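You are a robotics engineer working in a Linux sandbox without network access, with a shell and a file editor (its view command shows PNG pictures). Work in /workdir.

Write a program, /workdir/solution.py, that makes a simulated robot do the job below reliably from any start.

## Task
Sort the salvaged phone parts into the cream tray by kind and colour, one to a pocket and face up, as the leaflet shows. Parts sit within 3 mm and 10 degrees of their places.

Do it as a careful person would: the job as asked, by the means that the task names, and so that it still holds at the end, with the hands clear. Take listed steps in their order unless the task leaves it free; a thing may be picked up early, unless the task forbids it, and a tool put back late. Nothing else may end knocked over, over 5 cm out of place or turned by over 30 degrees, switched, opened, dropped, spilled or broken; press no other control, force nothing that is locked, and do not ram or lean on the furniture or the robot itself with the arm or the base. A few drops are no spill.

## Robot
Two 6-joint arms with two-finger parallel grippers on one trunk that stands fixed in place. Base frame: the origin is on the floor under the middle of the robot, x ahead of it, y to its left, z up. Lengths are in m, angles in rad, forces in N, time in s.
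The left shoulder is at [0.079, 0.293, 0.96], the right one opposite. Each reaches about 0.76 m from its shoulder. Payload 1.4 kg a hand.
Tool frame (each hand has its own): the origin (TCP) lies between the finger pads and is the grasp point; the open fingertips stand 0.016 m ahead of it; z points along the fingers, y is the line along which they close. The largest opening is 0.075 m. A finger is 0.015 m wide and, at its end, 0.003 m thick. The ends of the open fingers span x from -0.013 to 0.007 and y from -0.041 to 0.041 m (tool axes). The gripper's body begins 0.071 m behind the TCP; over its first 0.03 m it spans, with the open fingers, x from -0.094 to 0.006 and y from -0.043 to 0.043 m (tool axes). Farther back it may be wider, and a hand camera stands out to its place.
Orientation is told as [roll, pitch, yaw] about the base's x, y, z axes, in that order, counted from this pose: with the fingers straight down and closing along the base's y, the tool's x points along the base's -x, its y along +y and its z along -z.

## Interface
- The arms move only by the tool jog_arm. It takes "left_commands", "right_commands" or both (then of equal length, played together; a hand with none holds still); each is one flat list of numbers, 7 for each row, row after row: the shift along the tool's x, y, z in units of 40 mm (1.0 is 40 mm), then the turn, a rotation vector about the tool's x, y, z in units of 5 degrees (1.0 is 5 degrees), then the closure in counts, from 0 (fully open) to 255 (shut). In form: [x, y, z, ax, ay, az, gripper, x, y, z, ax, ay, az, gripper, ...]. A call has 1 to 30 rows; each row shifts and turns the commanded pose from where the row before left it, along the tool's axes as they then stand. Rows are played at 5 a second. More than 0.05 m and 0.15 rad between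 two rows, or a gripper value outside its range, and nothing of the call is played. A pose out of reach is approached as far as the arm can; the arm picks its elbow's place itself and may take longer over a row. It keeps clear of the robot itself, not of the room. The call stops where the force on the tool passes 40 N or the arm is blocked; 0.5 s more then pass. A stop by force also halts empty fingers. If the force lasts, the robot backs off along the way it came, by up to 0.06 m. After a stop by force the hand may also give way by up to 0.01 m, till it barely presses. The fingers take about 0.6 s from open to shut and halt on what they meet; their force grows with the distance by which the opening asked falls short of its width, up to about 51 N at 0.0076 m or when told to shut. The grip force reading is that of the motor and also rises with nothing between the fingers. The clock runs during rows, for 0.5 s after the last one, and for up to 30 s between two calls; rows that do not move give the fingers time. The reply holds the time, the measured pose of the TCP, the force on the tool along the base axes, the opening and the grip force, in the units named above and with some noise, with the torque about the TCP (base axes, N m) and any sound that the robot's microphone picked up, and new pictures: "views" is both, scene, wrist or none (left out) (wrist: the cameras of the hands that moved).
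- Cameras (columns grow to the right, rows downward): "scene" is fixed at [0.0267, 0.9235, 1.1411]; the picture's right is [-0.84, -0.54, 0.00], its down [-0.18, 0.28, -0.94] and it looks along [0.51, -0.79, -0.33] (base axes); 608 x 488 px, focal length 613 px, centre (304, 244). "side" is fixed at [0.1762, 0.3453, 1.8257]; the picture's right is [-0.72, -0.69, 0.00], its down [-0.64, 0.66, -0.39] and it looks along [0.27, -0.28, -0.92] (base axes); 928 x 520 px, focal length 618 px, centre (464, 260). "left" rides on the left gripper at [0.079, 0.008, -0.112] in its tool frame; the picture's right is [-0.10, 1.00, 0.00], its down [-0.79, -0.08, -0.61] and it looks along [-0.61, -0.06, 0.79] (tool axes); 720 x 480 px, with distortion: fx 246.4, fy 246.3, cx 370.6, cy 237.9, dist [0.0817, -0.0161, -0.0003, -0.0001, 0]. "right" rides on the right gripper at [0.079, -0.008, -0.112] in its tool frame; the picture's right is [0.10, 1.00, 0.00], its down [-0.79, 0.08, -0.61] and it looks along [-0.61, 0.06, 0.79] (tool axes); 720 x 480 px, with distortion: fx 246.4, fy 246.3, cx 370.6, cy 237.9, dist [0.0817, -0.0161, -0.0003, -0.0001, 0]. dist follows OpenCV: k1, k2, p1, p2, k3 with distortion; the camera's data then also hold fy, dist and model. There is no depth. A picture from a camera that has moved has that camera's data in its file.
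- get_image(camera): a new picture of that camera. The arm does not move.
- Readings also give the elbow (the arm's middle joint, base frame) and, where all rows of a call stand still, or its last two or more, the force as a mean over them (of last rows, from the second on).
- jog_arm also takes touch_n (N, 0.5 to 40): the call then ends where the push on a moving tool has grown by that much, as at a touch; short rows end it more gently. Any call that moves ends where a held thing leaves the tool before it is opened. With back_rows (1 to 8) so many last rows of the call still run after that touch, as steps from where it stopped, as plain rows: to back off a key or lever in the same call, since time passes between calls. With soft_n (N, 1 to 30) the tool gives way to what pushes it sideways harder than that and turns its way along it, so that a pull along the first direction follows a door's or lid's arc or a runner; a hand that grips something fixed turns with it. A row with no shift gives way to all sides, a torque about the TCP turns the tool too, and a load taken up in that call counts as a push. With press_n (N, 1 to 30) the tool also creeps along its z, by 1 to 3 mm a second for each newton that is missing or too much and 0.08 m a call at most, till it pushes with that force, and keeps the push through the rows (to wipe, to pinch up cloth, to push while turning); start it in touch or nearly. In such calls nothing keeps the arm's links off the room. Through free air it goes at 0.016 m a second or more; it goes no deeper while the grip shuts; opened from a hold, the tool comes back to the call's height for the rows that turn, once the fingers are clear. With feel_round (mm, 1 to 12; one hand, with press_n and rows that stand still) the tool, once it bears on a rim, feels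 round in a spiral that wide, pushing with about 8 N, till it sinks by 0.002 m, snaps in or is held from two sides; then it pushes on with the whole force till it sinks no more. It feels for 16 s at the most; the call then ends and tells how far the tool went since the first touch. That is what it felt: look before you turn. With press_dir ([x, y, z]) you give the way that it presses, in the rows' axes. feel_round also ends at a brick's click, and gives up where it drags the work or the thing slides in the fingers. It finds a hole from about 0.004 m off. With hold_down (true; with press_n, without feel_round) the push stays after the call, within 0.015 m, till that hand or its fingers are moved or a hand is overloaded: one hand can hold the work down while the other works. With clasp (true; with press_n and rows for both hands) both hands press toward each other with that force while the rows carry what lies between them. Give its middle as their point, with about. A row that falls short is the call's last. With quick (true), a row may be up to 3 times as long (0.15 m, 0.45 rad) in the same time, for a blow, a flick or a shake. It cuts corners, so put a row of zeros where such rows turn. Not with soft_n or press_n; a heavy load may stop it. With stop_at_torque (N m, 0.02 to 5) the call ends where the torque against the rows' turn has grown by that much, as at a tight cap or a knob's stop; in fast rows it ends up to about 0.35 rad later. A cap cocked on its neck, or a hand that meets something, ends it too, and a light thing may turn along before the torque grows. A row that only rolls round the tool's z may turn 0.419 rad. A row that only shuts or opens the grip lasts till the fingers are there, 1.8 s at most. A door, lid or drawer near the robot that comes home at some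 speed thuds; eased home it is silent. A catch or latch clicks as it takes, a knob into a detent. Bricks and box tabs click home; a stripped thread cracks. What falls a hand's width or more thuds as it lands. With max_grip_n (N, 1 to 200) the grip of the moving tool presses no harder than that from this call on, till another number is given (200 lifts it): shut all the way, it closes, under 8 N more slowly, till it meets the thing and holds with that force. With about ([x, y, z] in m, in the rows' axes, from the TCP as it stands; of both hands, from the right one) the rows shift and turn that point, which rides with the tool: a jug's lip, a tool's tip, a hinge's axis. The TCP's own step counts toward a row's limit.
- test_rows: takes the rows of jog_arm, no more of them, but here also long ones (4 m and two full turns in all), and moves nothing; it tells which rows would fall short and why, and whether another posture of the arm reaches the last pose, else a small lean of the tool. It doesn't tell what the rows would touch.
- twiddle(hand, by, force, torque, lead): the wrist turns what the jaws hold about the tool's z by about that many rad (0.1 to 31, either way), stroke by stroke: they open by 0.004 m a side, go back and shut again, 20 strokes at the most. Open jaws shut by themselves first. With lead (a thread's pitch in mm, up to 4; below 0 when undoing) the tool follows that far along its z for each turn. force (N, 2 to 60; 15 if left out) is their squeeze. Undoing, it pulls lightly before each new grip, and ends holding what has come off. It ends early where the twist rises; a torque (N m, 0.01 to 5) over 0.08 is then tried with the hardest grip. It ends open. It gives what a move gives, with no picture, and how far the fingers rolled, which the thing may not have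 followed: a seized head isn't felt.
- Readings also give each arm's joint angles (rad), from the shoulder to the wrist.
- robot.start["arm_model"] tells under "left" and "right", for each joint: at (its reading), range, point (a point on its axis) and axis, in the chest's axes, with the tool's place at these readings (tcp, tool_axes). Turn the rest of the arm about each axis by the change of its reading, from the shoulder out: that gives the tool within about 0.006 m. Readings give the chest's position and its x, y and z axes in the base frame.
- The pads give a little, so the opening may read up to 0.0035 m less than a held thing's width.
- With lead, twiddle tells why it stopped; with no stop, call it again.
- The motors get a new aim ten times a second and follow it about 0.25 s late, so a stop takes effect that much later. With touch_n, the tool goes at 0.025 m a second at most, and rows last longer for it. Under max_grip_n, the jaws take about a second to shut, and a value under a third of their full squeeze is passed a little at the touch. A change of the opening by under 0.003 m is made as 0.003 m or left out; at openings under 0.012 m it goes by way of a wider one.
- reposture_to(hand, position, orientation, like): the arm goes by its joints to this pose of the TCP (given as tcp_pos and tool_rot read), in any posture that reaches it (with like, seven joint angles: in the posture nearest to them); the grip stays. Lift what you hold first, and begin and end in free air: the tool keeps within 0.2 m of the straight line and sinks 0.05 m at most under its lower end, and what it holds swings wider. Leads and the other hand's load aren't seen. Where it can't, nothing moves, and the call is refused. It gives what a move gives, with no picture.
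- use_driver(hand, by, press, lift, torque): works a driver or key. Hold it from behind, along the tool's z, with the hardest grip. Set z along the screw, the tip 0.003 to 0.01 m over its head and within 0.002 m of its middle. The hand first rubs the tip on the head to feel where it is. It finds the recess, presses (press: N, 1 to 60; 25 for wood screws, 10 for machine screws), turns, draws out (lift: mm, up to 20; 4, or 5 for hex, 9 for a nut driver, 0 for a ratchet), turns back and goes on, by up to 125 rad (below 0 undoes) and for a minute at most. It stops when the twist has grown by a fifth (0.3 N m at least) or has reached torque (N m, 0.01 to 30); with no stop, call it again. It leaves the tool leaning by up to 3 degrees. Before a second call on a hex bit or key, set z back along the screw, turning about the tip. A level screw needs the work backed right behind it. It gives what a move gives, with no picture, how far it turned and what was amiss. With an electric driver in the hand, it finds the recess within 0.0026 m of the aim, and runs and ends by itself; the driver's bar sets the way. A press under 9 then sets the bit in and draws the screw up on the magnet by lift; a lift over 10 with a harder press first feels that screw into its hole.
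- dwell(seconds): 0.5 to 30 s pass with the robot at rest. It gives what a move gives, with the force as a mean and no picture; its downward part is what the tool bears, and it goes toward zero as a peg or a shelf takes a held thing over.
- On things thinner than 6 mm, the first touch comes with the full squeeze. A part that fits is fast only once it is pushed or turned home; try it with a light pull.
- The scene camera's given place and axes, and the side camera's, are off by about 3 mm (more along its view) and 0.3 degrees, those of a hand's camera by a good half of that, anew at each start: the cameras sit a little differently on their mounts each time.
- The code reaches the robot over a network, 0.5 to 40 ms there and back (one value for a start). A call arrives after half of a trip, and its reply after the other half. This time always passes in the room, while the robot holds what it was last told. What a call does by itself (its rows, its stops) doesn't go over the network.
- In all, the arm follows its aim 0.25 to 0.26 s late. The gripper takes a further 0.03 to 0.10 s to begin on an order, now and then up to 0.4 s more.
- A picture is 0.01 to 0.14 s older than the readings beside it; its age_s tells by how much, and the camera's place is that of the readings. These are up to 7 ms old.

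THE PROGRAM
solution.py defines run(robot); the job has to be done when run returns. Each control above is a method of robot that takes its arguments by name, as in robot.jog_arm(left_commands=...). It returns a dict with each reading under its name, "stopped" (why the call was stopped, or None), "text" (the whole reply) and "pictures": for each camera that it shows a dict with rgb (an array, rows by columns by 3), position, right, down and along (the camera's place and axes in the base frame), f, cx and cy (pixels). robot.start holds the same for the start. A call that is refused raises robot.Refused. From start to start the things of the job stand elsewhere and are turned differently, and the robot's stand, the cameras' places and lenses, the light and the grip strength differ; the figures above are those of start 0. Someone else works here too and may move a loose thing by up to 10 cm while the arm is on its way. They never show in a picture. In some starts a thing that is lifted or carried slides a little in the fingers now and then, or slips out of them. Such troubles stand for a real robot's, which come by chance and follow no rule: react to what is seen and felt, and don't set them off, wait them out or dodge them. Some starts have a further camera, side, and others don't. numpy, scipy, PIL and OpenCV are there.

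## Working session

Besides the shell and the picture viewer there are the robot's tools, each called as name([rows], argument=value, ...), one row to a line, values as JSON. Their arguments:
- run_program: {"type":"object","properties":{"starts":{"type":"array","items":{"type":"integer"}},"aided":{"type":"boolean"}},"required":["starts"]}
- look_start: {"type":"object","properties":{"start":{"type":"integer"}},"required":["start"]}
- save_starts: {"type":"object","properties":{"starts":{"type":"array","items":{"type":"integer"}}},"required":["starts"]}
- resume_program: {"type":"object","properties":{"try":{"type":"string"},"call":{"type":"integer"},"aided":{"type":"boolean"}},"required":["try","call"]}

Start 0 reads:
t: 0.0
left_tcp_pos: [0.3485, 0.1826, 0.9345]
left_tool_rot: [0.016, 0.014, -0.003]
left_wrist_force: [-0.3, 0.6, -0.6]
left_moment: [0.03, -0.01, -0.05]
left_grip_width: 0.075
left_finger_force: 0.1
left_joint angles: [0.346, 0.337, 0.0, 1.614, 1.21, 1.581, 0.342]
left_elbow: [0.1611, 0.264, 1.2089]
right_tcp_pos: [0.2725, -0.4486, 1.0106]
right_tool_rot: [-0.01, -0.004, -0.006]
right_wrist_force: [0.2, 0.6, 0.8]
right_moment: [-0.04, 0.04, -0.02]
right_grip_width: 0.075
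right_finger_force: 0.1
right_joint angles: [-0.52, 0.093, 0.0, 1.607, 1.435, 1.578, -0.517]
right_elbow: [0.0979, -0.322, 1.223]
chest position: [-0.0, 0.0001, 0.9601]
chest axes: [[1.0, -0.0004, 0.0], [0.0004, 1.0, 0.0], [0.0, 0.0, 1.0]]
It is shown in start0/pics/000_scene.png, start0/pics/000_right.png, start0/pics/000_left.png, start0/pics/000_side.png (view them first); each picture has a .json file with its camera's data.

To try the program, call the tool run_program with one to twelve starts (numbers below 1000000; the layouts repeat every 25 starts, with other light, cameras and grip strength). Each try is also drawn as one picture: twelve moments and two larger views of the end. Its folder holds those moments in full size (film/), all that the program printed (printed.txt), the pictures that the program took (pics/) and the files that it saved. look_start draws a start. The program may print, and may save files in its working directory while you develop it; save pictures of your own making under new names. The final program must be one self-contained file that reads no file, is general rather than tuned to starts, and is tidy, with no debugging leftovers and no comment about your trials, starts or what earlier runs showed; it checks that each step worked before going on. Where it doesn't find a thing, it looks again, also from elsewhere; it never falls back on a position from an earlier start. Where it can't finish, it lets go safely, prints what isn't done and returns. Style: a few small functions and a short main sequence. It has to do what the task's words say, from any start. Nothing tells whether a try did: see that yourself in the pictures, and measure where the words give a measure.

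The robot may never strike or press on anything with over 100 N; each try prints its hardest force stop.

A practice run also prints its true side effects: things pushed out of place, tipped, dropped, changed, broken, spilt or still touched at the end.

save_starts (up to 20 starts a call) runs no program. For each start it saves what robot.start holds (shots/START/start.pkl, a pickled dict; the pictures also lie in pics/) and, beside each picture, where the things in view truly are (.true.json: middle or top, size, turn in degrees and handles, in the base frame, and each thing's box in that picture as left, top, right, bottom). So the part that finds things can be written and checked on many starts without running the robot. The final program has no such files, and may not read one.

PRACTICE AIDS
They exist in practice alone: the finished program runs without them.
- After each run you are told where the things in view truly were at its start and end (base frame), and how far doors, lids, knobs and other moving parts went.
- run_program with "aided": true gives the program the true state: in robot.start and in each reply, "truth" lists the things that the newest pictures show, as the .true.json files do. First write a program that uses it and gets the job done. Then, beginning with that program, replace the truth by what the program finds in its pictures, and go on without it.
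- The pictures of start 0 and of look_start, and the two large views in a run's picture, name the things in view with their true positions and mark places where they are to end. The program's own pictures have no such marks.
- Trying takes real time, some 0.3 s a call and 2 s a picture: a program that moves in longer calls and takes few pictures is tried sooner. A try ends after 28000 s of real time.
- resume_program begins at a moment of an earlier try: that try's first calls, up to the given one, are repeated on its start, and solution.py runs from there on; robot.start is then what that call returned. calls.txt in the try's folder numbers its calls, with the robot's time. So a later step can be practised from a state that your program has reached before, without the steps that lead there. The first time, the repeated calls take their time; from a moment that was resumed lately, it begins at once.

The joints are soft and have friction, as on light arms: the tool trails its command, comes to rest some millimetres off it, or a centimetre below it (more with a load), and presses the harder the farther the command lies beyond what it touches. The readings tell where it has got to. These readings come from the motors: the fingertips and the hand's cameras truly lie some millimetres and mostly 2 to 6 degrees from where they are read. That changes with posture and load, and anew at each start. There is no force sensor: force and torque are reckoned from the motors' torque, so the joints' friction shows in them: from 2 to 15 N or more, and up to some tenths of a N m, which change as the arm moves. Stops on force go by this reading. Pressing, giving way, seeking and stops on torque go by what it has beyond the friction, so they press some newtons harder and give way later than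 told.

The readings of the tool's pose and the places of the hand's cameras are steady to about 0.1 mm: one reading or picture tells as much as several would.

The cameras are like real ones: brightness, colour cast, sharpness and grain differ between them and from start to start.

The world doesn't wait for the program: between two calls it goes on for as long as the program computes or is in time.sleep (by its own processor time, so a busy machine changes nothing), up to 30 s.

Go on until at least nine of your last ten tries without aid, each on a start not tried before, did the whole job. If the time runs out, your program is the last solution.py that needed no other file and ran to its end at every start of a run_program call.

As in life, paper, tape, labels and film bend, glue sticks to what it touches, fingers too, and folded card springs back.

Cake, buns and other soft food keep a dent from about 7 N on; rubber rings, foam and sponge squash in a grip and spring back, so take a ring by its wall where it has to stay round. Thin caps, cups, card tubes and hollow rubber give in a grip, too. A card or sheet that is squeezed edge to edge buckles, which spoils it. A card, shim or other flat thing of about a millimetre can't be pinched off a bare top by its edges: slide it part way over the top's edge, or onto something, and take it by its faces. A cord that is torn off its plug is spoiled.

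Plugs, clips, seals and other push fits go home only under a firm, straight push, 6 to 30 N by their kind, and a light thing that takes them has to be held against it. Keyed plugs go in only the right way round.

```bash
cd /workdir; ls -laR . | head -50; cat start0/pics/*.json; nproc; free -g; python3 -V
```

```text
.:
total 16
drwxr-xr-x  4 agent agent 4096 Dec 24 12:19 .
drwxr-xr-x 22 root  root  4096 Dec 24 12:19 ..
drwxr-xr-x  2 agent agent 4096 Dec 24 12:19 pics
drwxr-xr-x  3 agent agent 4096 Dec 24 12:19 start0

./pics:
total 8
drwxr-xr-x 2 agent agent 4096 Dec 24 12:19 .
drwxr-xr-x 4 agent agent 4096 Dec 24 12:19 ..

./start0:
total 12
drwxr-xr-x 3 agent agent 4096 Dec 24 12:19 .
drwxr-xr-x 4 agent agent 4096 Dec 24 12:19 ..
drwxr-xr-x 2 agent agent 4096 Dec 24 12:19 pics

./start0/pics:
total 2100
drwxr-xr-x 2 agent agent   4096 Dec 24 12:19 .
drwxr-xr-x 3 agent agent   4096 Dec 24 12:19 ..
-rw-r--r-- 1 agent agent    275 Jan  1  1970 000_left.json
-rw-r--r-- 1 agent agent 467870 Jan  1  1970 000_left.png
-rw-r--r-- 1 agent agent    280 Jan  1  1970 000_right.json
-rw-r--r-- 1 agent agent 477224 Jan  1  1970 000_right.png
-rw-r--r-- 1 agent agent    199 Jan  1  1970 000_scene.json
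-rw-r--r-- 1 agent agent 405456 Jan  1  1970 000_scene.png
-rw-r--r-- 1 agent agent    197 Jan  1  1970 000_side.json
-rw-r--r-- 1 agent agent 768738 Jan  1  1970 000_side.png
{"position": [0.27, 0.188, 1.0483], "right": [0.101, 0.9947, 0.0158], "down": [0.7956, -0.0903, 0.5991], "along": [0.5974, -0.0479, -0.8006], "f": 246.4, "cx": 370.6, "cy": 237.9, "fy": 246.3, "dist": [0.0817, -0.0161, -0.0003, -0.0001, 0], "model": "radial", "age_s": 0.025}{"position": [0.1927, -0.4543, 1.1234], "right": [-0.0915, 0.9958, -0.0094], "down": [0.7856, 0.0779, 0.6138], "along": [0.6119, 0.0488, -0.7894], "f": 246.4, "cx": 370.6, "cy": 237.9, "fy": 246.3, "dist": [0.0817, -0.0161, -0.0003, -0.0001, 0], "model": "radial", "age_s": 0.032}{"position": [0.0267, 0.9235, 1.1411], "right": [-0.8417, -0.5399, 0.0], "down": [-0.1777, 0.2771, -0.9443], "along": [0.5098, -0.7948, -0.3292], "f": 613.4, "cx": 304.0, "cy": 244.0, "age_s": 0.057}{"position": [0.1762, 0.3453, 1.8257], "right": [-0.719, -0.695, 0.0], "down": [-0.6413, 0.6635, -0.3854], "along": [0.2678, -0.2771, -0.9228], "f": 618.2, "cx": 464.0, "cy": 260.0, "age_s": 0.101}2
               total        used        free      shared  buff/cache   available
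Mem:               3           0           3           0           0           3
Swap:              0           0           0
Python 3.13.15
```

View /workdir/start0/pics/000_scene.png

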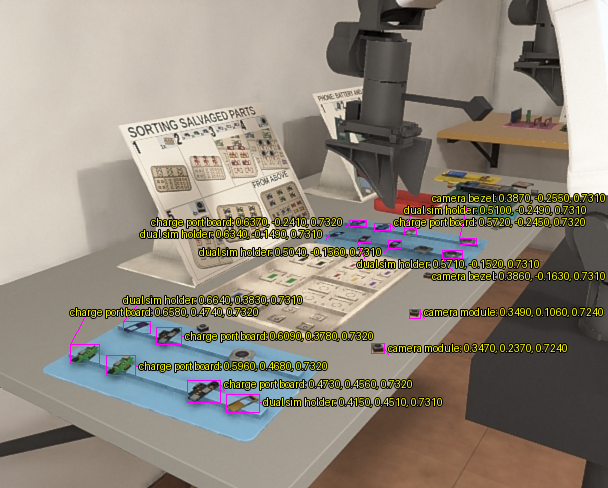

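View /workdir/start0/pics/000_side.png

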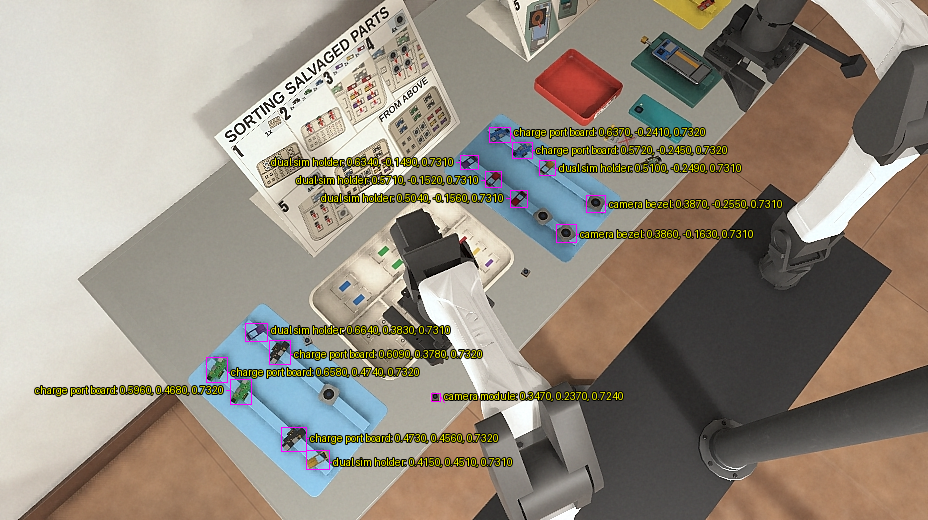

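View /workdir/start0/pics/000_left.png

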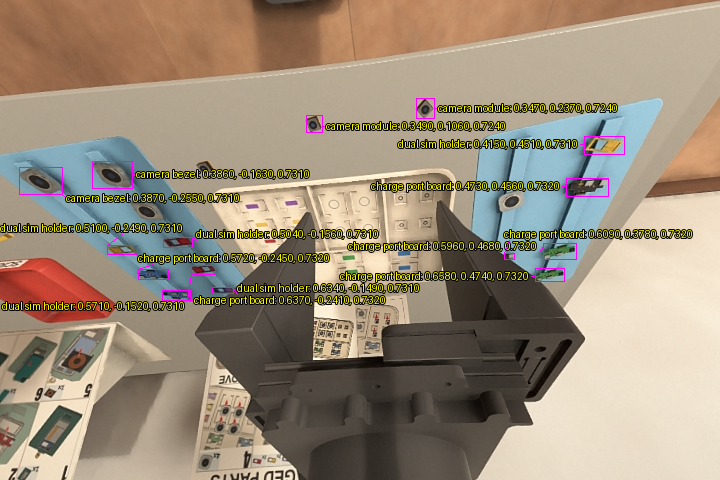

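View /workdir/start0/pics/000_right.png

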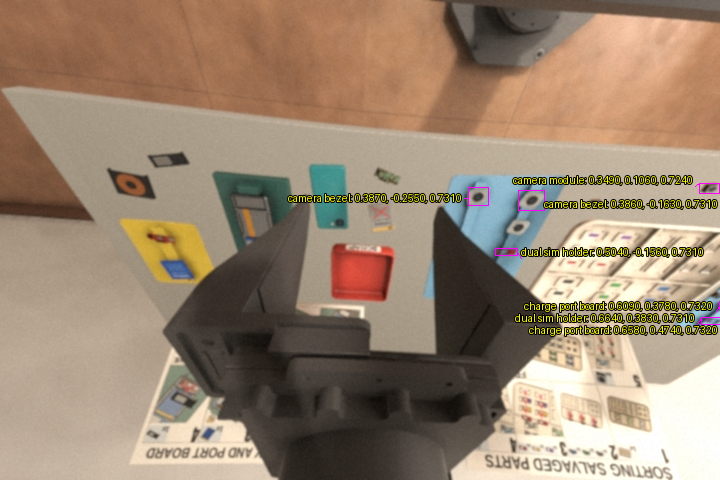

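save_starts(starts=[0,1,2,3,4,5,6,7,8,9,10,11])

```text
shots/0: start.pkl, pics/000_scene.true.json, pics/000_right.true.json, pics/000_left.true.json, pics/000_side.true.json
shots/1: start.pkl, pics/000_scene.true.json, pics/000_right.true.json, pics/000_left.true.json, pics/000_side.true.json
shots/2: start.pkl, pics/000_scene.true.json, pics/000_right.true.json, pics/000_left.true.json, pics/000_side.true.json
shots/3: start.pkl, pics/000_scene.true.json, pics/000_right.true.json, pics/000_left.true.json, pics/000_side.true.json
shots/4: start.pkl, pics/000_scene.true.json, pics/000_right.true.json, pics/000_left.true.json, pics/000_side.true.json
shots/5: start.pkl, pics/000_scene.true.json, pics/000_right.true.json, pics/000_left.true.json, pics/000_side.true.json
shots/6: start.pkl, pics/000_scene.true.json, pics/000_right.true.json, pics/000_left.true.json, pics/000_side.true.json
shots/7: start.pkl, pics/000_scene.true.json, pics/000_right.true.json, pics/000_left.true.json, pics/000_side.true.json
shots/8: start.pkl, pics/000_scene.true.json, pics/000_right.true.json, pics/000_left.true.json, pics/000_side.true.json
shots/9: start.pkl, pics/000_scene.true.json, pics/000_right.true.json, pics/000_left.true.json, pics/000_side.true.json
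shots/10: start.pkl, pics/000_scene.true.json, pics/000_right.true.json, pics/000_left.true.json, pics/000_side.true.json
shots/11: start.pkl, pics/000_scene.true.json, pics/000_right.true.json, pics/000_left.true.json, pics/000_side.true.json
```

```bash
cd /workdir; ls -la shots/0 shots/0/pics; cat shots/0/pics/000_side.true.json; echo; python3 -c "
import pickle
s=pickle.load(open('shots/0/start.pkl','rb'))
for k,v in s.items():
    if k=='pictures':
        for c,p in v.items(): print(c,{a:(b if a!='rgb' else b.shape) for a,b in p.items()})
    else: print(k,repr(v))
"; pip list 2>/dev/null
```

```text
shots/0:
total 4328
drwxr-xr-x  3 agent agent    4096 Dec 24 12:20 .
drwxr-xr-x 14 agent agent    4096 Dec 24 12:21 ..
drwxr-xr-x  2 agent agent    4096 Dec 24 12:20 pics
-rw-r--r--  1 agent agent 4416647 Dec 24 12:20 start.pkl

shots/0/pics:
total 2096
drwxr-xr-x 2 agent agent   4096 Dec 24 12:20 .
drwxr-xr-x 3 agent agent   4096 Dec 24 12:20 ..
-rw-r--r-- 1 agent agent    275 Jan  1  1970 000_left.json
-rw-r--r-- 1 agent agent 457064 Jan  1  1970 000_left.png
-rw-r--r-- 1 agent agent   2819 Jan  1  1970 000_left.true.json
-rw-r--r-- 1 agent agent    280 Jan  1  1970 000_right.json
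-rw-r--r-- 1 agent agent 489837 Jan  1  1970 000_right.png
-rw-r--r-- 1 agent agent   2591 Jan  1  1970 000_right.true.json
-rw-r--r-- 1 agent agent    199 Jan  1  1970 000_scene.json
-rw-r--r-- 1 agent agent 388221 Jan  1  1970 000_scene.png
-rw-r--r-- 1 agent agent   2850 Jan  1  1970 000_scene.true.json
-rw-r--r-- 1 agent agent    197 Jan  1  1970 000_side.json
-rw-r--r-- 1 agent agent 765866 Jan  1  1970 000_side.png
-rw-r--r-- 1 agent agent   2823 Jan  1  1970 000_side.true.json
{"time_s": 0.0, "things": [{"name": "charge port board", "centre": [0.572, -0.245, 0.732], "size": [0.044, 0.023, 0.003], "yaw": 81.0, "tilt": 0, "foot_top_z": [0.73, 0.733], "box": [512, 142, 532, 158]}, {"name": "charge port board", "centre": [0.637, -0.241, 0.732], "size": [0.044, 0.023, 0.003], "yaw": -103.0, "tilt": 0, "foot_top_z": [0.73, 0.733], "box": [489, 127, 510, 142]}, {"name": "charge port board", "centre": [0.596, 0.468, 0.732], "size": [0.044, 0.023, 0.003], "yaw": 106.0, "tilt": 0, "foot_top_z": [0.73, 0.733], "box": [230, 379, 251, 404]}, {"name": "charge port board", "centre": [0.658, 0.474, 0.732], "size": [0.044, 0.023, 0.003], "yaw": 106.0, "tilt": 0, "foot_top_z": [0.73, 0.733], "box": [206, 357, 227, 382]}, {"name": "charge port board", "centre": [0.609, 0.378, 0.732], "size": [0.044, 0.023, 0.003], "yaw": -79.0, "tilt": 0, "foot_top_z": [0.73, 0.733], "box": [269, 340, 290, 364]}, {"name": "charge port board", "centre": [0.473, 0.456, 0.732], "size": [0.044, 0.023, 0.003], "yaw": -91.0, "tilt": 0, "foot_top_z": [0.73, 0.733], "box": [281, 427, 306, 451]}, {"name": "dual sim holder", "centre": [0.504, -0.156, 0.731], "size": [0.036, 0.015, 0.002], "yaw": -89.0, "tilt": 0, "foot_top_z": [0.73, 0.732], "box": [510, 190, 527, 207]}, {"name": "dual sim holder", "centre":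 [0.571, -0.152, 0.731], "size": [0.036, 0.015, 0.002], "yaw": 94.0, "tilt": 0, "foot_top_z": [0.73, 0.732], "box": [485, 171, 501, 187]}, {"name": "dual sim holder", "centre": [0.51, -0.249, 0.731], "size": [0.036, 0.015, 0.002], "yaw": 91.0, "tilt": 0, "foot_top_z": [0.73, 0.732], "box": [539, 160, 555, 175]}, {"name": "dual sim holder", "centre": [0.415, 0.451, 0.731], "size": [0.036, 0.015, 0.002], "yaw": -105.0, "tilt": 0, "foot_top_z": [0.73, 0.732], "box": [306, 450, 329, 469]}, {"name": "dual sim holder", "centre": [0.634, -0.149, 0.731], "size": [0.036, 0.015, 0.002], "yaw": -98.0, "tilt": 0, "foot_top_z": [0.73, 0.732], "box": [460, 155, 478, 169]}, {"name": "dual sim holder", "centre": [0.664, 0.383, 0.731], "size": [0.036, 0.015, 0.002], "yaw": 80.0, "tilt": 0, "foot_top_z": [0.73, 0.732], "box": [245, 323, 267, 341]}, {"name": "camera bezel", "centre": [0.386, -0.163, 0.731], "size": [0.032, 0.032, 0.003], "yaw": -105.0, "tilt": 0, "foot_top_z": [0.73, 0.733], "box": [556, 224, 576, 242]}, {"name": "camera module", "centre": [0.347, 0.237, 0.724], "size": [0.014, 0.014, 0.008], "yaw": -137.0, "tilt": 0, "foot_top_z": [0.72, 0.728], "box": [431, 393, 440, 401]}, {"name": "camera bezel", "centre": [0.387, -0.255, 0.731], "size": [0.032, 0.032, 0.003], "yaw": -75.0, "tilt": 0, "foot_top_z": [0.73, 0.733], "box": [586, 195, 605, 212]}, {"name": "camera module", "centre": [0.349, 0.106, 0.724], "size": [0.014, 0.014, 0.008], "yaw": 101.0, "tilt": 0, "foot_top_z": [0.72, 0.728]}]}
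stopped None
text 't: 0.0\nleft_tcp_pos: [0.3485, 0.1826, 0.9345]\nleft_tool_rot: [0.016, 0.014, -0.003]\nleft_wrist_force: [-0.3, 0.6, -0.6]\nleft_moment: [0.03, -0.01, -0.05]\nleft_grip_width: 0.075\nleft_finger_force: 0.1\nleft_joint angles: [0.346, 0.337, 0.0, 1.614, 1.21, 1.581, 0.342]\nleft_elbow: [0.1611, 0.264, 1.2089]\nright_tcp_pos: [0.2725, -0.4486, 1.0106]\nright_tool_rot: [-0.01, -0.004, -0.006]\nright_wrist_force: [0.2, 0.6, 0.8]\nright_moment: [-0.04, 0.04, -0.02]\nright_grip_width: 0.075\nright_finger_force: 0.1\nright_joint angles: [-0.52, 0.093, 0.0, 1.607, 1.435, 1.578, -0.517]\nright_elbow: [0.0979, -0.322, 1.223]\nchest position: [-0.0, 0.0001, 0.9601]\nchest axes: [[1.0, -0.0004, 0.0], [0.0004, 1.0, 0.0], [0.0, 0.0, 1.0]]'
t 0.0
left_tcp_pos [0.3485, 0.1826, 0.9345]
left_tool_rot [0.016, 0.014, -0.003]
left_wrist_force [-0.3, 0.6, -0.6]
left_moment [0.03, -0.01, -0.05]
left_grip_width 0.075
left_finger_force 0.1
left_joint angles [0.346, 0.337, 0.0, 1.614, 1.21, 1.581, 0.342]
left_elbow [0.1611, 0.264, 1.2089]
right_tcp_pos [0.2725, -0.4486, 1.0106]
right_tool_rot [-0.01, -0.004, -0.006]
right_wrist_force [0.2, 0.6, 0.8]
right_moment [-0.04, 0.04, -0.02]
right_grip_width 0.075
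right_finger_force 0.1
right_joint angles [-0.52, 0.093, 0.0, 1.607, 1.435, 1.578, -0.517]
right_elbow [0.0979, -0.322, 1.223]
chest position [-0.0, 0.0001, 0.9601]
chest axes [[1.0, -0.0004, 0.0], [0.0004, 1.0, 0.0], [0.0, 0.0, 1.0]]
scene {'position': array([0.0267, 0.9235, 1.1411]), 'right': array([-0.8417, -0.5399,  0.    ]), 'down': array([-0.1777,  0.2771, -0.9443]), 'along': array([ 0.5098, -0.7948, -0.3292]), 'f': 613.4, 'cx': 304.0, 'cy': 244.0, 'age_s': 0.057, 'rgb': (488, 608, 3)}
right {'position': array([ 0.1927, -0.4543,  1.1234]), 'right': array([-0.0915,  0.9958, -0.0094]), 'down': array([0.7856, 0.0779, 0.6138]), 'along': array([ 0.6119,  0.0488, -0.7894]), 'f': 246.4, 'cx': 370.6, 'cy': 237.9, 'fy': 246.3, 'dist': array([ 0.0817, -0.0161, -0.0003, -0.0001,  0.    ]), 'model': 'radial', 'age_s': 0.032, 'rgb': (480, 720, 3)}
left {'position': array([0.27  , 0.188 , 1.0483]), 'right': array([0.101 , 0.9947, 0.0158]), 'down': array([ 0.7956, -0.0903,  0.5991]), 'along': array([ 0.5974, -0.0479, -0.8006]), 'f': 246.4, 'cx': 370.6, 'cy': 237.9, 'fy': 246.3, 'dist': array([ 0.0817, -0.0161, -0.0003, -0.0001,  0.    ]), 'model': 'radial', 'age_s': 0.025, 'rgb': (480, 720, 3)}
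side {'position': array([0.1762, 0.3453, 1.8257]), 'right': array([-0.719, -0.695,  0.   ]), 'down': array([-0.6413,  0.6635, -0.3854]), 'along': array([ 0.2678, -0.2771, -0.9228]), 'f': 618.2, 'cx': 464.0, 'cy': 260.0, 'age_s': 0.101, 'rgb': (520, 928, 3)}
arm_model {'left': {'at': [0.34505, 0.33632, 0.0, 1.61443, 1.21021, 1.58127, 0.34278], 'range': [[-2.58309, 3.01942], [-1.53589, 2.05949], [0.0, 0.0], [0.03491, 3.05433], [-1.53589, 1.53589], [0.03491, 3.10669], [-2.05949, 2.05949]], 'point': [[0.06, 0.3, -0.0409], [0.0788, 0.2932, 0.0], [0.0788, 0.2932, 0.0], [0.1608, 0.2637, 0.2492], [0.3959, 0.1792, 0.2141], [0.4317, 0.1664, 0.1393], [0.394, 0.1803, 0.1048]], 'axis': [[0.0, 0.0, -1.0], [0.3383, 0.9411, 0.0], [0.0, 0.0, 0.0], [0.3383, 0.9411, 0.0], [0.3383, 0.9411, 0.0], [0.9409, -0.3382, -0.0194], [0.0147, -0.0164, 0.9998]], 'slides': [False, False, False, False, False, False, False], 'tcp': [0.3481, 0.1826, -0.0255], 'tool_axes': [[-0.9999, 0.0023, 0.0148], [0.0025, 0.9999, 0.0163], [-0.0147, 0.0164, -0.9998]]}, 'right': {'at': [-0.52046, 0.0918, 0.0, 1.60692, 1.43553, 1.57795, -0.51592], 'range': [[-2.58309, 3.01942], [-1.53589, 2.05949], [0.0, 0.0], [0.03491, 3.05433], [-1.53589, 1.53589], [0.03491, 3.10669], [-2.05949, 2.05949]], 'point': [[0.06, -0.3, -0.0409], [0.0774, -0.3099, 0.0], [0.0774, -0.3099, 0.0], [0.0984, -0.322, 0.2629], [0.3158, -0.4466, 0.2912], [0.3506, -0.4666, 0.2174], [0.3164, -0.4473, 0.1819]], 'axis': [[0.0, 0.0, 1.0], [0.4973, 0.8676, 0.0], [0.0, 0.0, 0.0], [0.4973, 0.8676, 0.0], [0.4973, 0.8676, 0.0], [-0.8675, 0.4973, -0.0074], [0.0028, -0.01, -0.9999]], 'slides': [False, False, False, False, False, False, False], 'tcp': [0.2728, -0.4484, 0.0507], 'tool_axes': [[-1.0, 0.0047, -0.0029], [0.0047, 0.9999, -0.0099], [0.0028, -0.01, -0.9999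]]}}
```

View /workdir/shots/0/pics/000_side.png

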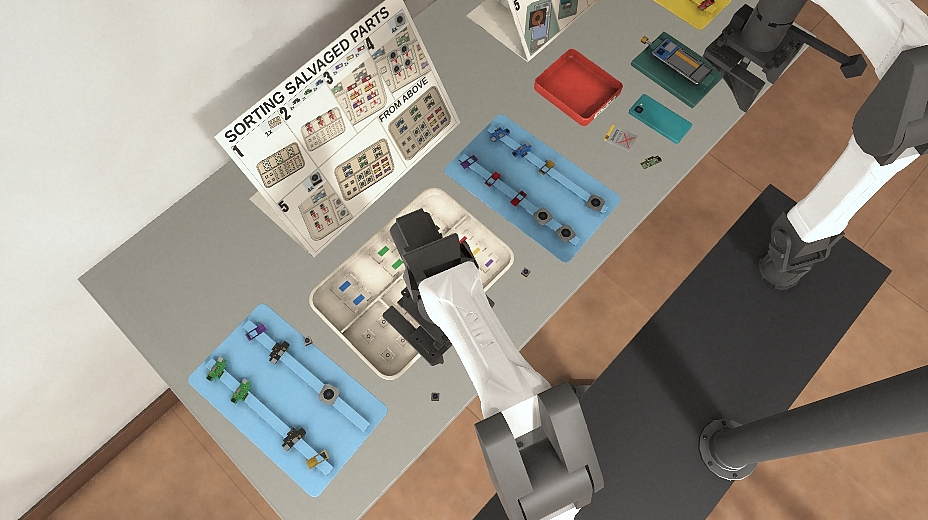

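```bash
cd /workdir; mkdir -p dev; cat > dev/mont.py <<'E'
import sys,cv2,numpy as np
def mont(ims,cols,out,scale=1):
    ims=[cv2.resize(i,None,fx=scale,fy=scale,interpolation=cv2.INTER_AREA if scale<1 else cv2.INTER_CUBIC) for i in ims]
    h=max(i.shape[0] for i in ims);w=max(i.shape[1] for i in ims)
    rows=(len(ims)+cols-1)//cols
    M=np.zeros((rows*h,cols*w,3),np.uint8)
    for k,i in enumerate(ims):
        if i.ndim==2: i=np.dstack([i]*3)
        M[k//cols*h:k//cols*h+i.shape[0],k%cols*w:k%cols*w+i.shape[1]]=i
    cv2.imwrite(out,M)
if __name__=='__main__':
    out=sys.argv[1];cols=int(sys.argv[2]);sc=float(sys.argv[3])
    mont([cv2.imread(f) for f in sys.argv[4:]],cols,out,sc)
E
python3 dev/mont.py dev/m1.png 2 1 shots/{1,2,3,4,5,6}/pics/000_side.png; python3 dev/mont.py dev/m2.png 3 1 shots/{1,2,3,4,5,6}/pics/000_scene.png; python3 -c "
import json,pickle
for s in range(12):
    st=pickle.load(open(f'shots/{s}/start.pkl','rb'))
    print(s,st['left_tcp_pos'],st['right_tcp_pos'],st['chest position'],st['chest axes'][0],{c:(p['rgb'].shape,p['f'],p['position'].tolist()) for c,p in st['pictures'].items()})
"; python3 -c "import cv2,scipy,numpy;print(cv2.__version__,scipy.__version__,numpy.__version__)"; which gcc g++ cc; python3 -c "import torch"; python3 -c "import sklearn";python3 -c "import matplotlib"; python3 -c "import mujoco"
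```

```text
0 [0.3485, 0.1826, 0.9345] [0.2725, -0.4486, 1.0106] [-0.0, 0.0001, 0.9601] [1.0, -0.0004, 0.0] {'scene': ((488, 608, 3), 613.4, [0.0267, 0.9235, 1.1411]), 'right': ((480, 720, 3), 246.4, [0.1927, -0.4543, 1.1234]), 'left': ((480, 720, 3), 246.4, [0.27, 0.188, 1.0483]), 'side': ((520, 928, 3), 618.2, [0.1762, 0.3453, 1.8257])}
1 [0.359, 0.4836, 0.9358] [0.3691, -0.2569, 0.9554] [-0.0001, 0.0, 0.9599] [1.0, -0.0004, 0.0] {'scene': ((488, 608, 3), 587.0, [-0.1261, 0.7533, 1.039]), 'right': ((480, 720, 3), 246.4, [0.2929, -0.2658, 1.0694]), 'left': ((480, 720, 3), 246.4, [0.2795, 0.4902, 1.0479]), 'side': ((520, 928, 3), 577.7, [0.1508, 0.2112, 1.7687])}
2 [0.348, 0.5057, 0.9367] [0.2498, -0.4808, 1.0141] [0.0, 0.0001, 0.9601] [1.0, -0.0004, 0.0] {'scene': ((488, 608, 3), 554.6, [0.6948, 0.8857, 1.2142]), 'right': ((480, 720, 3), 246.4, [0.1706, -0.4852, 1.1271]), 'left': ((480, 720, 3), 246.4, [0.2673, 0.511, 1.0489]), 'side': ((520, 928, 3), 714.3, [0.1821, 0.1201, 1.8467])}
3 [0.362, 0.2056, 0.9341] [0.2736, -0.4488, 0.9864] [0.0002, 0.0001, 0.96] [1.0, -0.0004, 0.0] {'scene': ((488, 608, 3), 670.4, [0.3406, -0.9126, 1.1211]), 'right': ((480, 720, 3), 246.4, [0.1945, -0.4554, 1.0993]), 'left': ((480, 720, 3), 246.4, [0.286, 0.2117, 1.0478]), 'side': ((520, 928, 3), 714.3, [0.1549, 0.1034, 2.1877])}
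4 [0.3119, 0.1215, 0.9647] [0.2554, -0.4691, 1.0022] [-0.0001, -0.0001, 0.9599] [1.0, 0.0, 0.0] {'scene': ((488, 608, 3), 598.1, [0.2345, 0.9466, 1.0693]), 'right': ((480, 720, 3), 246.4, [0.1775, -0.4748, 1.1152]), 'left': ((480, 720, 3), 246.4, [0.2324, 0.1307, 1.0766]), 'side': ((520, 928, 3), 714.3, [0.1674, 0.0888, 1.8529])}
5 [0.3065, 0.135, 1.0044] [0.2657, -0.4653, 1.0096] [-0.0002, -0.0001, 0.9599] [1.0, -0.0004, 0.0] {'scene': ((488, 608, 3), 633.7, [0.0557, 0.8911, 1.119]), 'right': ((480, 720, 3), 246.4, [0.1852, -0.4716, 1.1219]), 'left': ((480, 720, 3), 246.4, [0.2266, 0.142, 1.1166]), 'side': ((520, 928, 3), 585.4, [0.2201, 0.268, 1.8316])}
6 [0.2554, 0.4764, 1.0028] [0.3224, -0.0931, 0.9351] [-0.0, 0.0, 0.9599] [1.0, -0.0004, 0.0] {'scene': ((488, 608, 3), 591.0, [0.0575, 0.8901, 1.0312]), 'right': ((480, 720, 3), 246.4, [0.2417, -0.1, 1.0466]), 'left': ((480, 720, 3), 246.4, [0.1758, 0.4822, 1.1159]), 'side': ((520, 928, 3), 556.0, [0.5483, -0.0951, 1.7891])}
7 [0.3262, 0.2176, 0.9339] [0.2724, -0.4465, 1.0056] [-0.0002, 0.0001, 0.9603] [1.0, -0.0004, 0.0] {'scene': ((488, 608, 3), 512.5, [-0.0821, 0.854, 1.1926]), 'right': ((480, 720, 3), 246.4, [0.1936, -0.4535, 1.1187]), 'left': ((480, 720, 3), 246.4, [0.25, 0.224, 1.048]), 'side': ((520, 928, 3), 714.3, [0.0072, 0.3137, 2.1583])}
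8 [0.2946, 0.4052, 0.9649] [0.3127, -0.2397, 0.995] [-0.0, 0.0, 0.96] [1.0, -0.0004, 0.0] {'scene': ((488, 608, 3), 630.8, [0.0723, -0.8537, 1.1213]), 'right': ((480, 720, 3), 246.4, [0.2343, -0.2488, 1.1074]), 'left': ((480, 720, 3), 246.4, [0.2171, 0.4134, 1.0784]), 'side': ((520, 928, 3), 522.6, [0.2349, -0.3242, 1.7585])}
9 [0.2756, 0.4456, 0.977] [0.3464, -0.1915, 0.9715] [-0.0, 0.0, 0.9599] [1.0, -0.0004, 0.0] {'scene': ((488, 608, 3), 606.6, [0.2333, 0.9404, 1.041]), 'right': ((480, 720, 3), 246.4, [0.2678, -0.1993, 1.084]), 'left': ((480, 720, 3), 246.4, [0.1984, 0.4528, 1.0904]), 'side': ((520, 928, 3), 498.7, [0.2696, 0.1541, 1.8043])}
10 [0.3577, 0.4833, 0.9364] [0.3496, -0.243, 0.9342] [-0.0001, -0.0, 0.9599] [1.0, -0.0004, 0.0] {'scene': ((488, 608, 3), 670.4, [0.6453, 1.2594, 1.3597]), 'right': ((480, 720, 3), 246.4, [0.2728, -0.2511, 1.0487]), 'left': ((480, 720, 3), 246.4, [0.2787, 0.489, 1.0483]), 'side': ((520, 928, 3), 511.3, [0.2793, 0.3093, 1.8131])}
11 [0.3126, 0.2433, 0.9719] [0.2707, -0.0398, 0.9938] [-0.0001, -0.0001, 0.96] [1.0, -0.0004, 0.0] {'scene': ((488, 608, 3), 662.1, [0.1346, 1.0109, 1.1855]), 'right': ((480, 720, 3), 246.4, [0.1914, -0.0478, 1.1057]), 'left': ((480, 720, 3), 246.4, [0.2324, 0.2517, 1.0839]), 'side': ((520, 928, 3), 659.3, [0.5717, -0.0073, 1.7985])}
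4.12.0 1.16.1 2.3.5which: no gcc in (/usr/local/sbin:/usr/local/bin:/usr/sbin:/usr/bin:/sbin:/bin)
which: no g++ in (/usr/local/sbin:/usr/local/bin:/usr/sbin:/usr/bin:/sbin:/bin)
which: no cc in (/usr/local/sbin:/usr/local/bin:/usr/sbin:/usr/bin:/sbin:/bin)
Traceback (most recent call last):
  File "<string>", line 1, in <module>
    import torch
ModuleNotFoundError: No module named 'torch'
Traceback (most recent call last):
  File "<string>", line 1, in <module>
    import sklearn
ModuleNotFoundError: No module named 'sklearn'
Traceback (most recent call last):
  File "<string>", line 1, in <module>
    import matplotlib
ModuleNotFoundError: No module named 'matplotlib'
```

View /workdir/dev/m1.png

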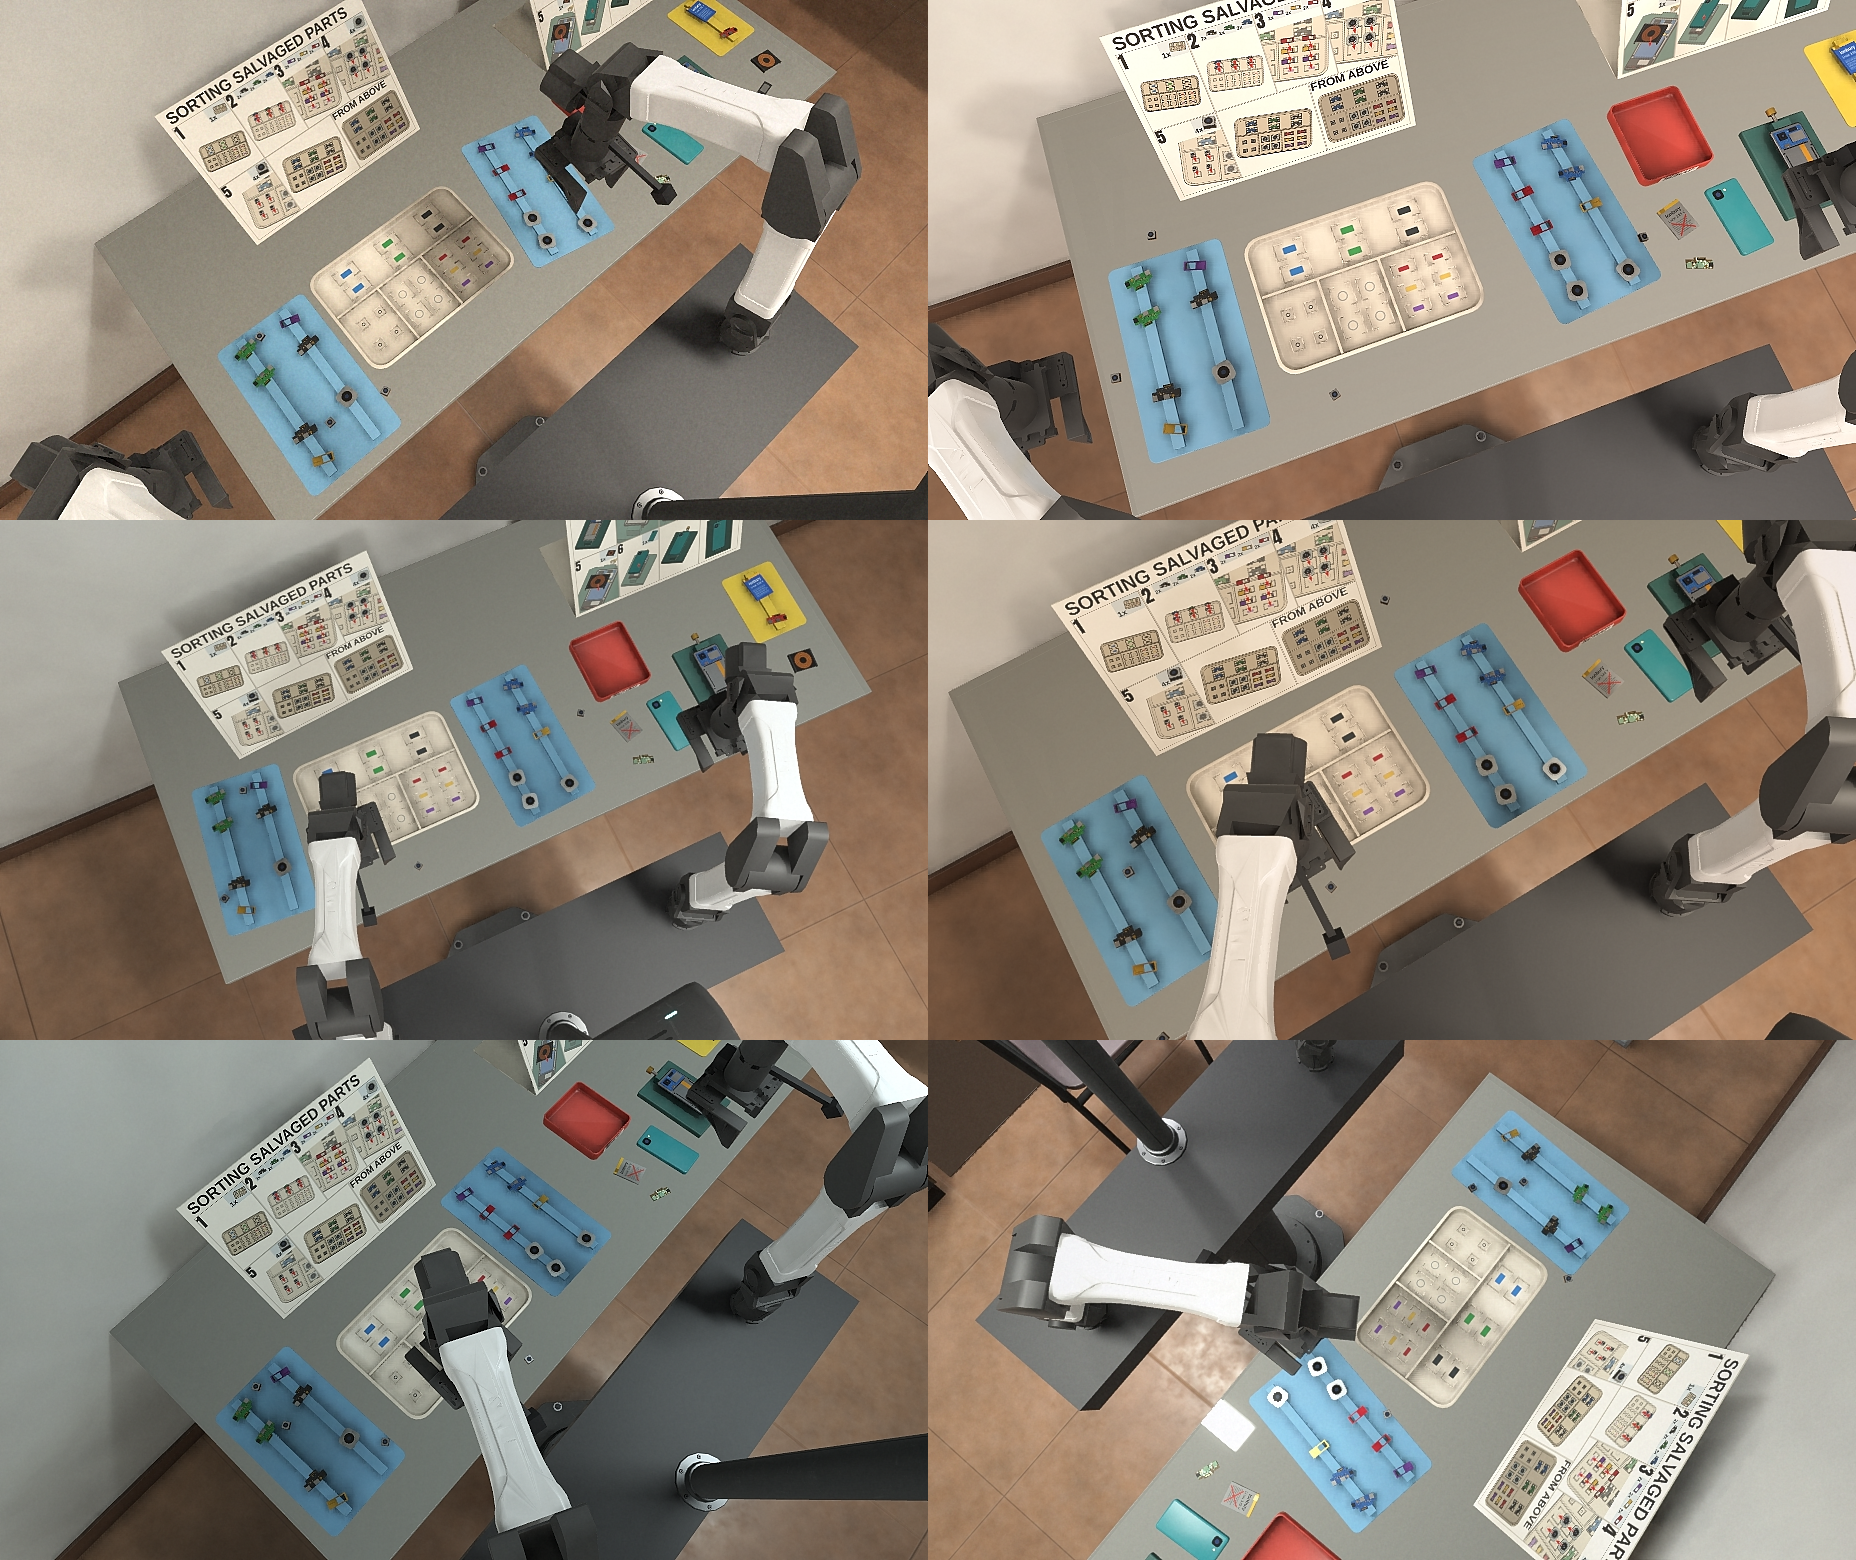

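View /workdir/dev/m2.png

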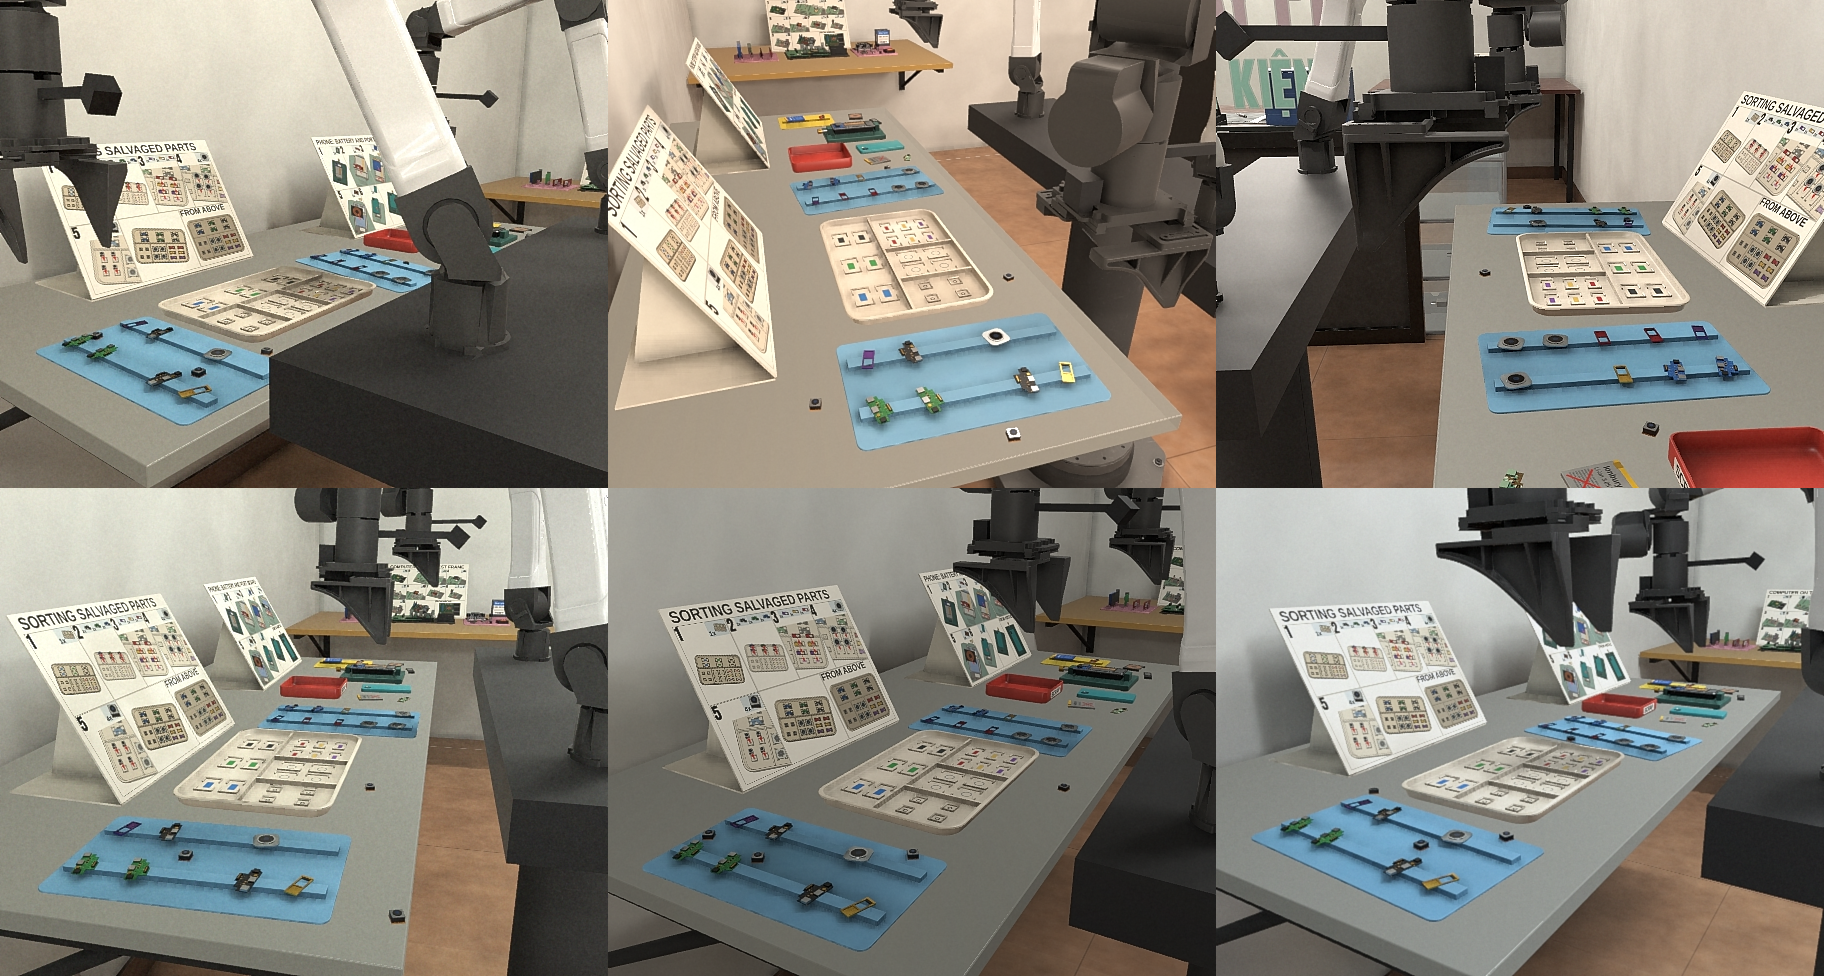

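save_starts(starts=[12,13,14,15,16,17,18,19,20,21,22,23,24])

```text
shots/12: start.pkl, pics/000_scene.true.json, pics/000_right.true.json, pics/000_left.true.json, pics/000_side.true.json
shots/13: start.pkl, pics/000_scene.true.json, pics/000_right.true.json, pics/000_left.true.json, pics/000_side.true.json
shots/14: start.pkl, pics/000_scene.true.json, pics/000_right.true.json, pics/000_left.true.json, pics/000_side.true.json
shots/15: start.pkl, pics/000_scene.true.json, pics/000_right.true.json, pics/000_left.true.json, pics/000_side.true.json
shots/16: start.pkl, pics/000_scene.true.json, pics/000_right.true.json, pics/000_left.true.json, pics/000_side.true.json
shots/17: start.pkl, pics/000_scene.true.json, pics/000_right.true.json, pics/000_left.true.json, pics/000_side.true.json
shots/18: start.pkl, pics/000_scene.true.json, pics/000_right.true.json, pics/000_left.true.json, pics/000_side.true.json
shots/19: start.pkl, pics/000_scene.true.json, pics/000_right.true.json, pics/000_left.true.json, pics/000_side.true.json
shots/20: start.pkl, pics/000_scene.true.json, pics/000_right.true.json, pics/000_left.true.json, pics/000_side.true.json
shots/21: start.pkl, pics/000_scene.true.json, pics/000_right.true.json, pics/000_left.true.json, pics/000_side.true.json
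shots/22: start.pkl, pics/000_scene.true.json, pics/000_right.true.json, pics/000_left.true.json, pics/000_side.true.json
shots/23: start.pkl, pics/000_scene.true.json, pics/000_right.true.json, pics/000_left.true.json, pics/000_side.true.json
shots/24: start.pkl, pics/000_scene.true.json, pics/000_right.true.json, pics/000_left.true.json, pics/000_side.true.json
```

look_start(start=2)

```text
t: 0.0
left_tcp_pos: [0.348, 0.5057, 0.9367]
left_tool_rot: [0.019, -0.005, 0.003]
left_wrist_force: [0.3, 0.3, -0.2]
left_moment: [0.0, 0.02, 0.03]
left_grip_width: 0.0751
left_finger_force: 0.1
left_joint angles: [-0.55, 0.454, 0.0, 1.438, 1.236, 1.585, -0.546]
left_elbow: [0.1759, 0.371, 1.1967]
right_tcp_pos: [0.2498, -0.4808, 1.0141]
right_tool_rot: [-0.016, 0.002, -0.007]
right_wrist_force: [0.2, 0.2, 0.6]
right_moment: [0.0, 0.0, 0.02]
right_grip_width: 0.0751
right_finger_force: 0.0
right_joint angles: [-0.651, 0.089, 0.0, 1.599, 1.447, 1.585, -0.646]
right_elbow: [0.0942, -0.3261, 1.223]
chest position: [0.0, 0.0001, 0.9601]
chest axes: [[1.0, -0.0004, 0.0], [0.0004, 1.0, 0.0], [0.0, 0.0, 1.0]]
pictures: runs/003_start2/pics/000_scene.png, runs/003_start2/pics/000_right.png, runs/003_start2/pics/000_left.png, runs/003_start2/pics/000_side.png
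```

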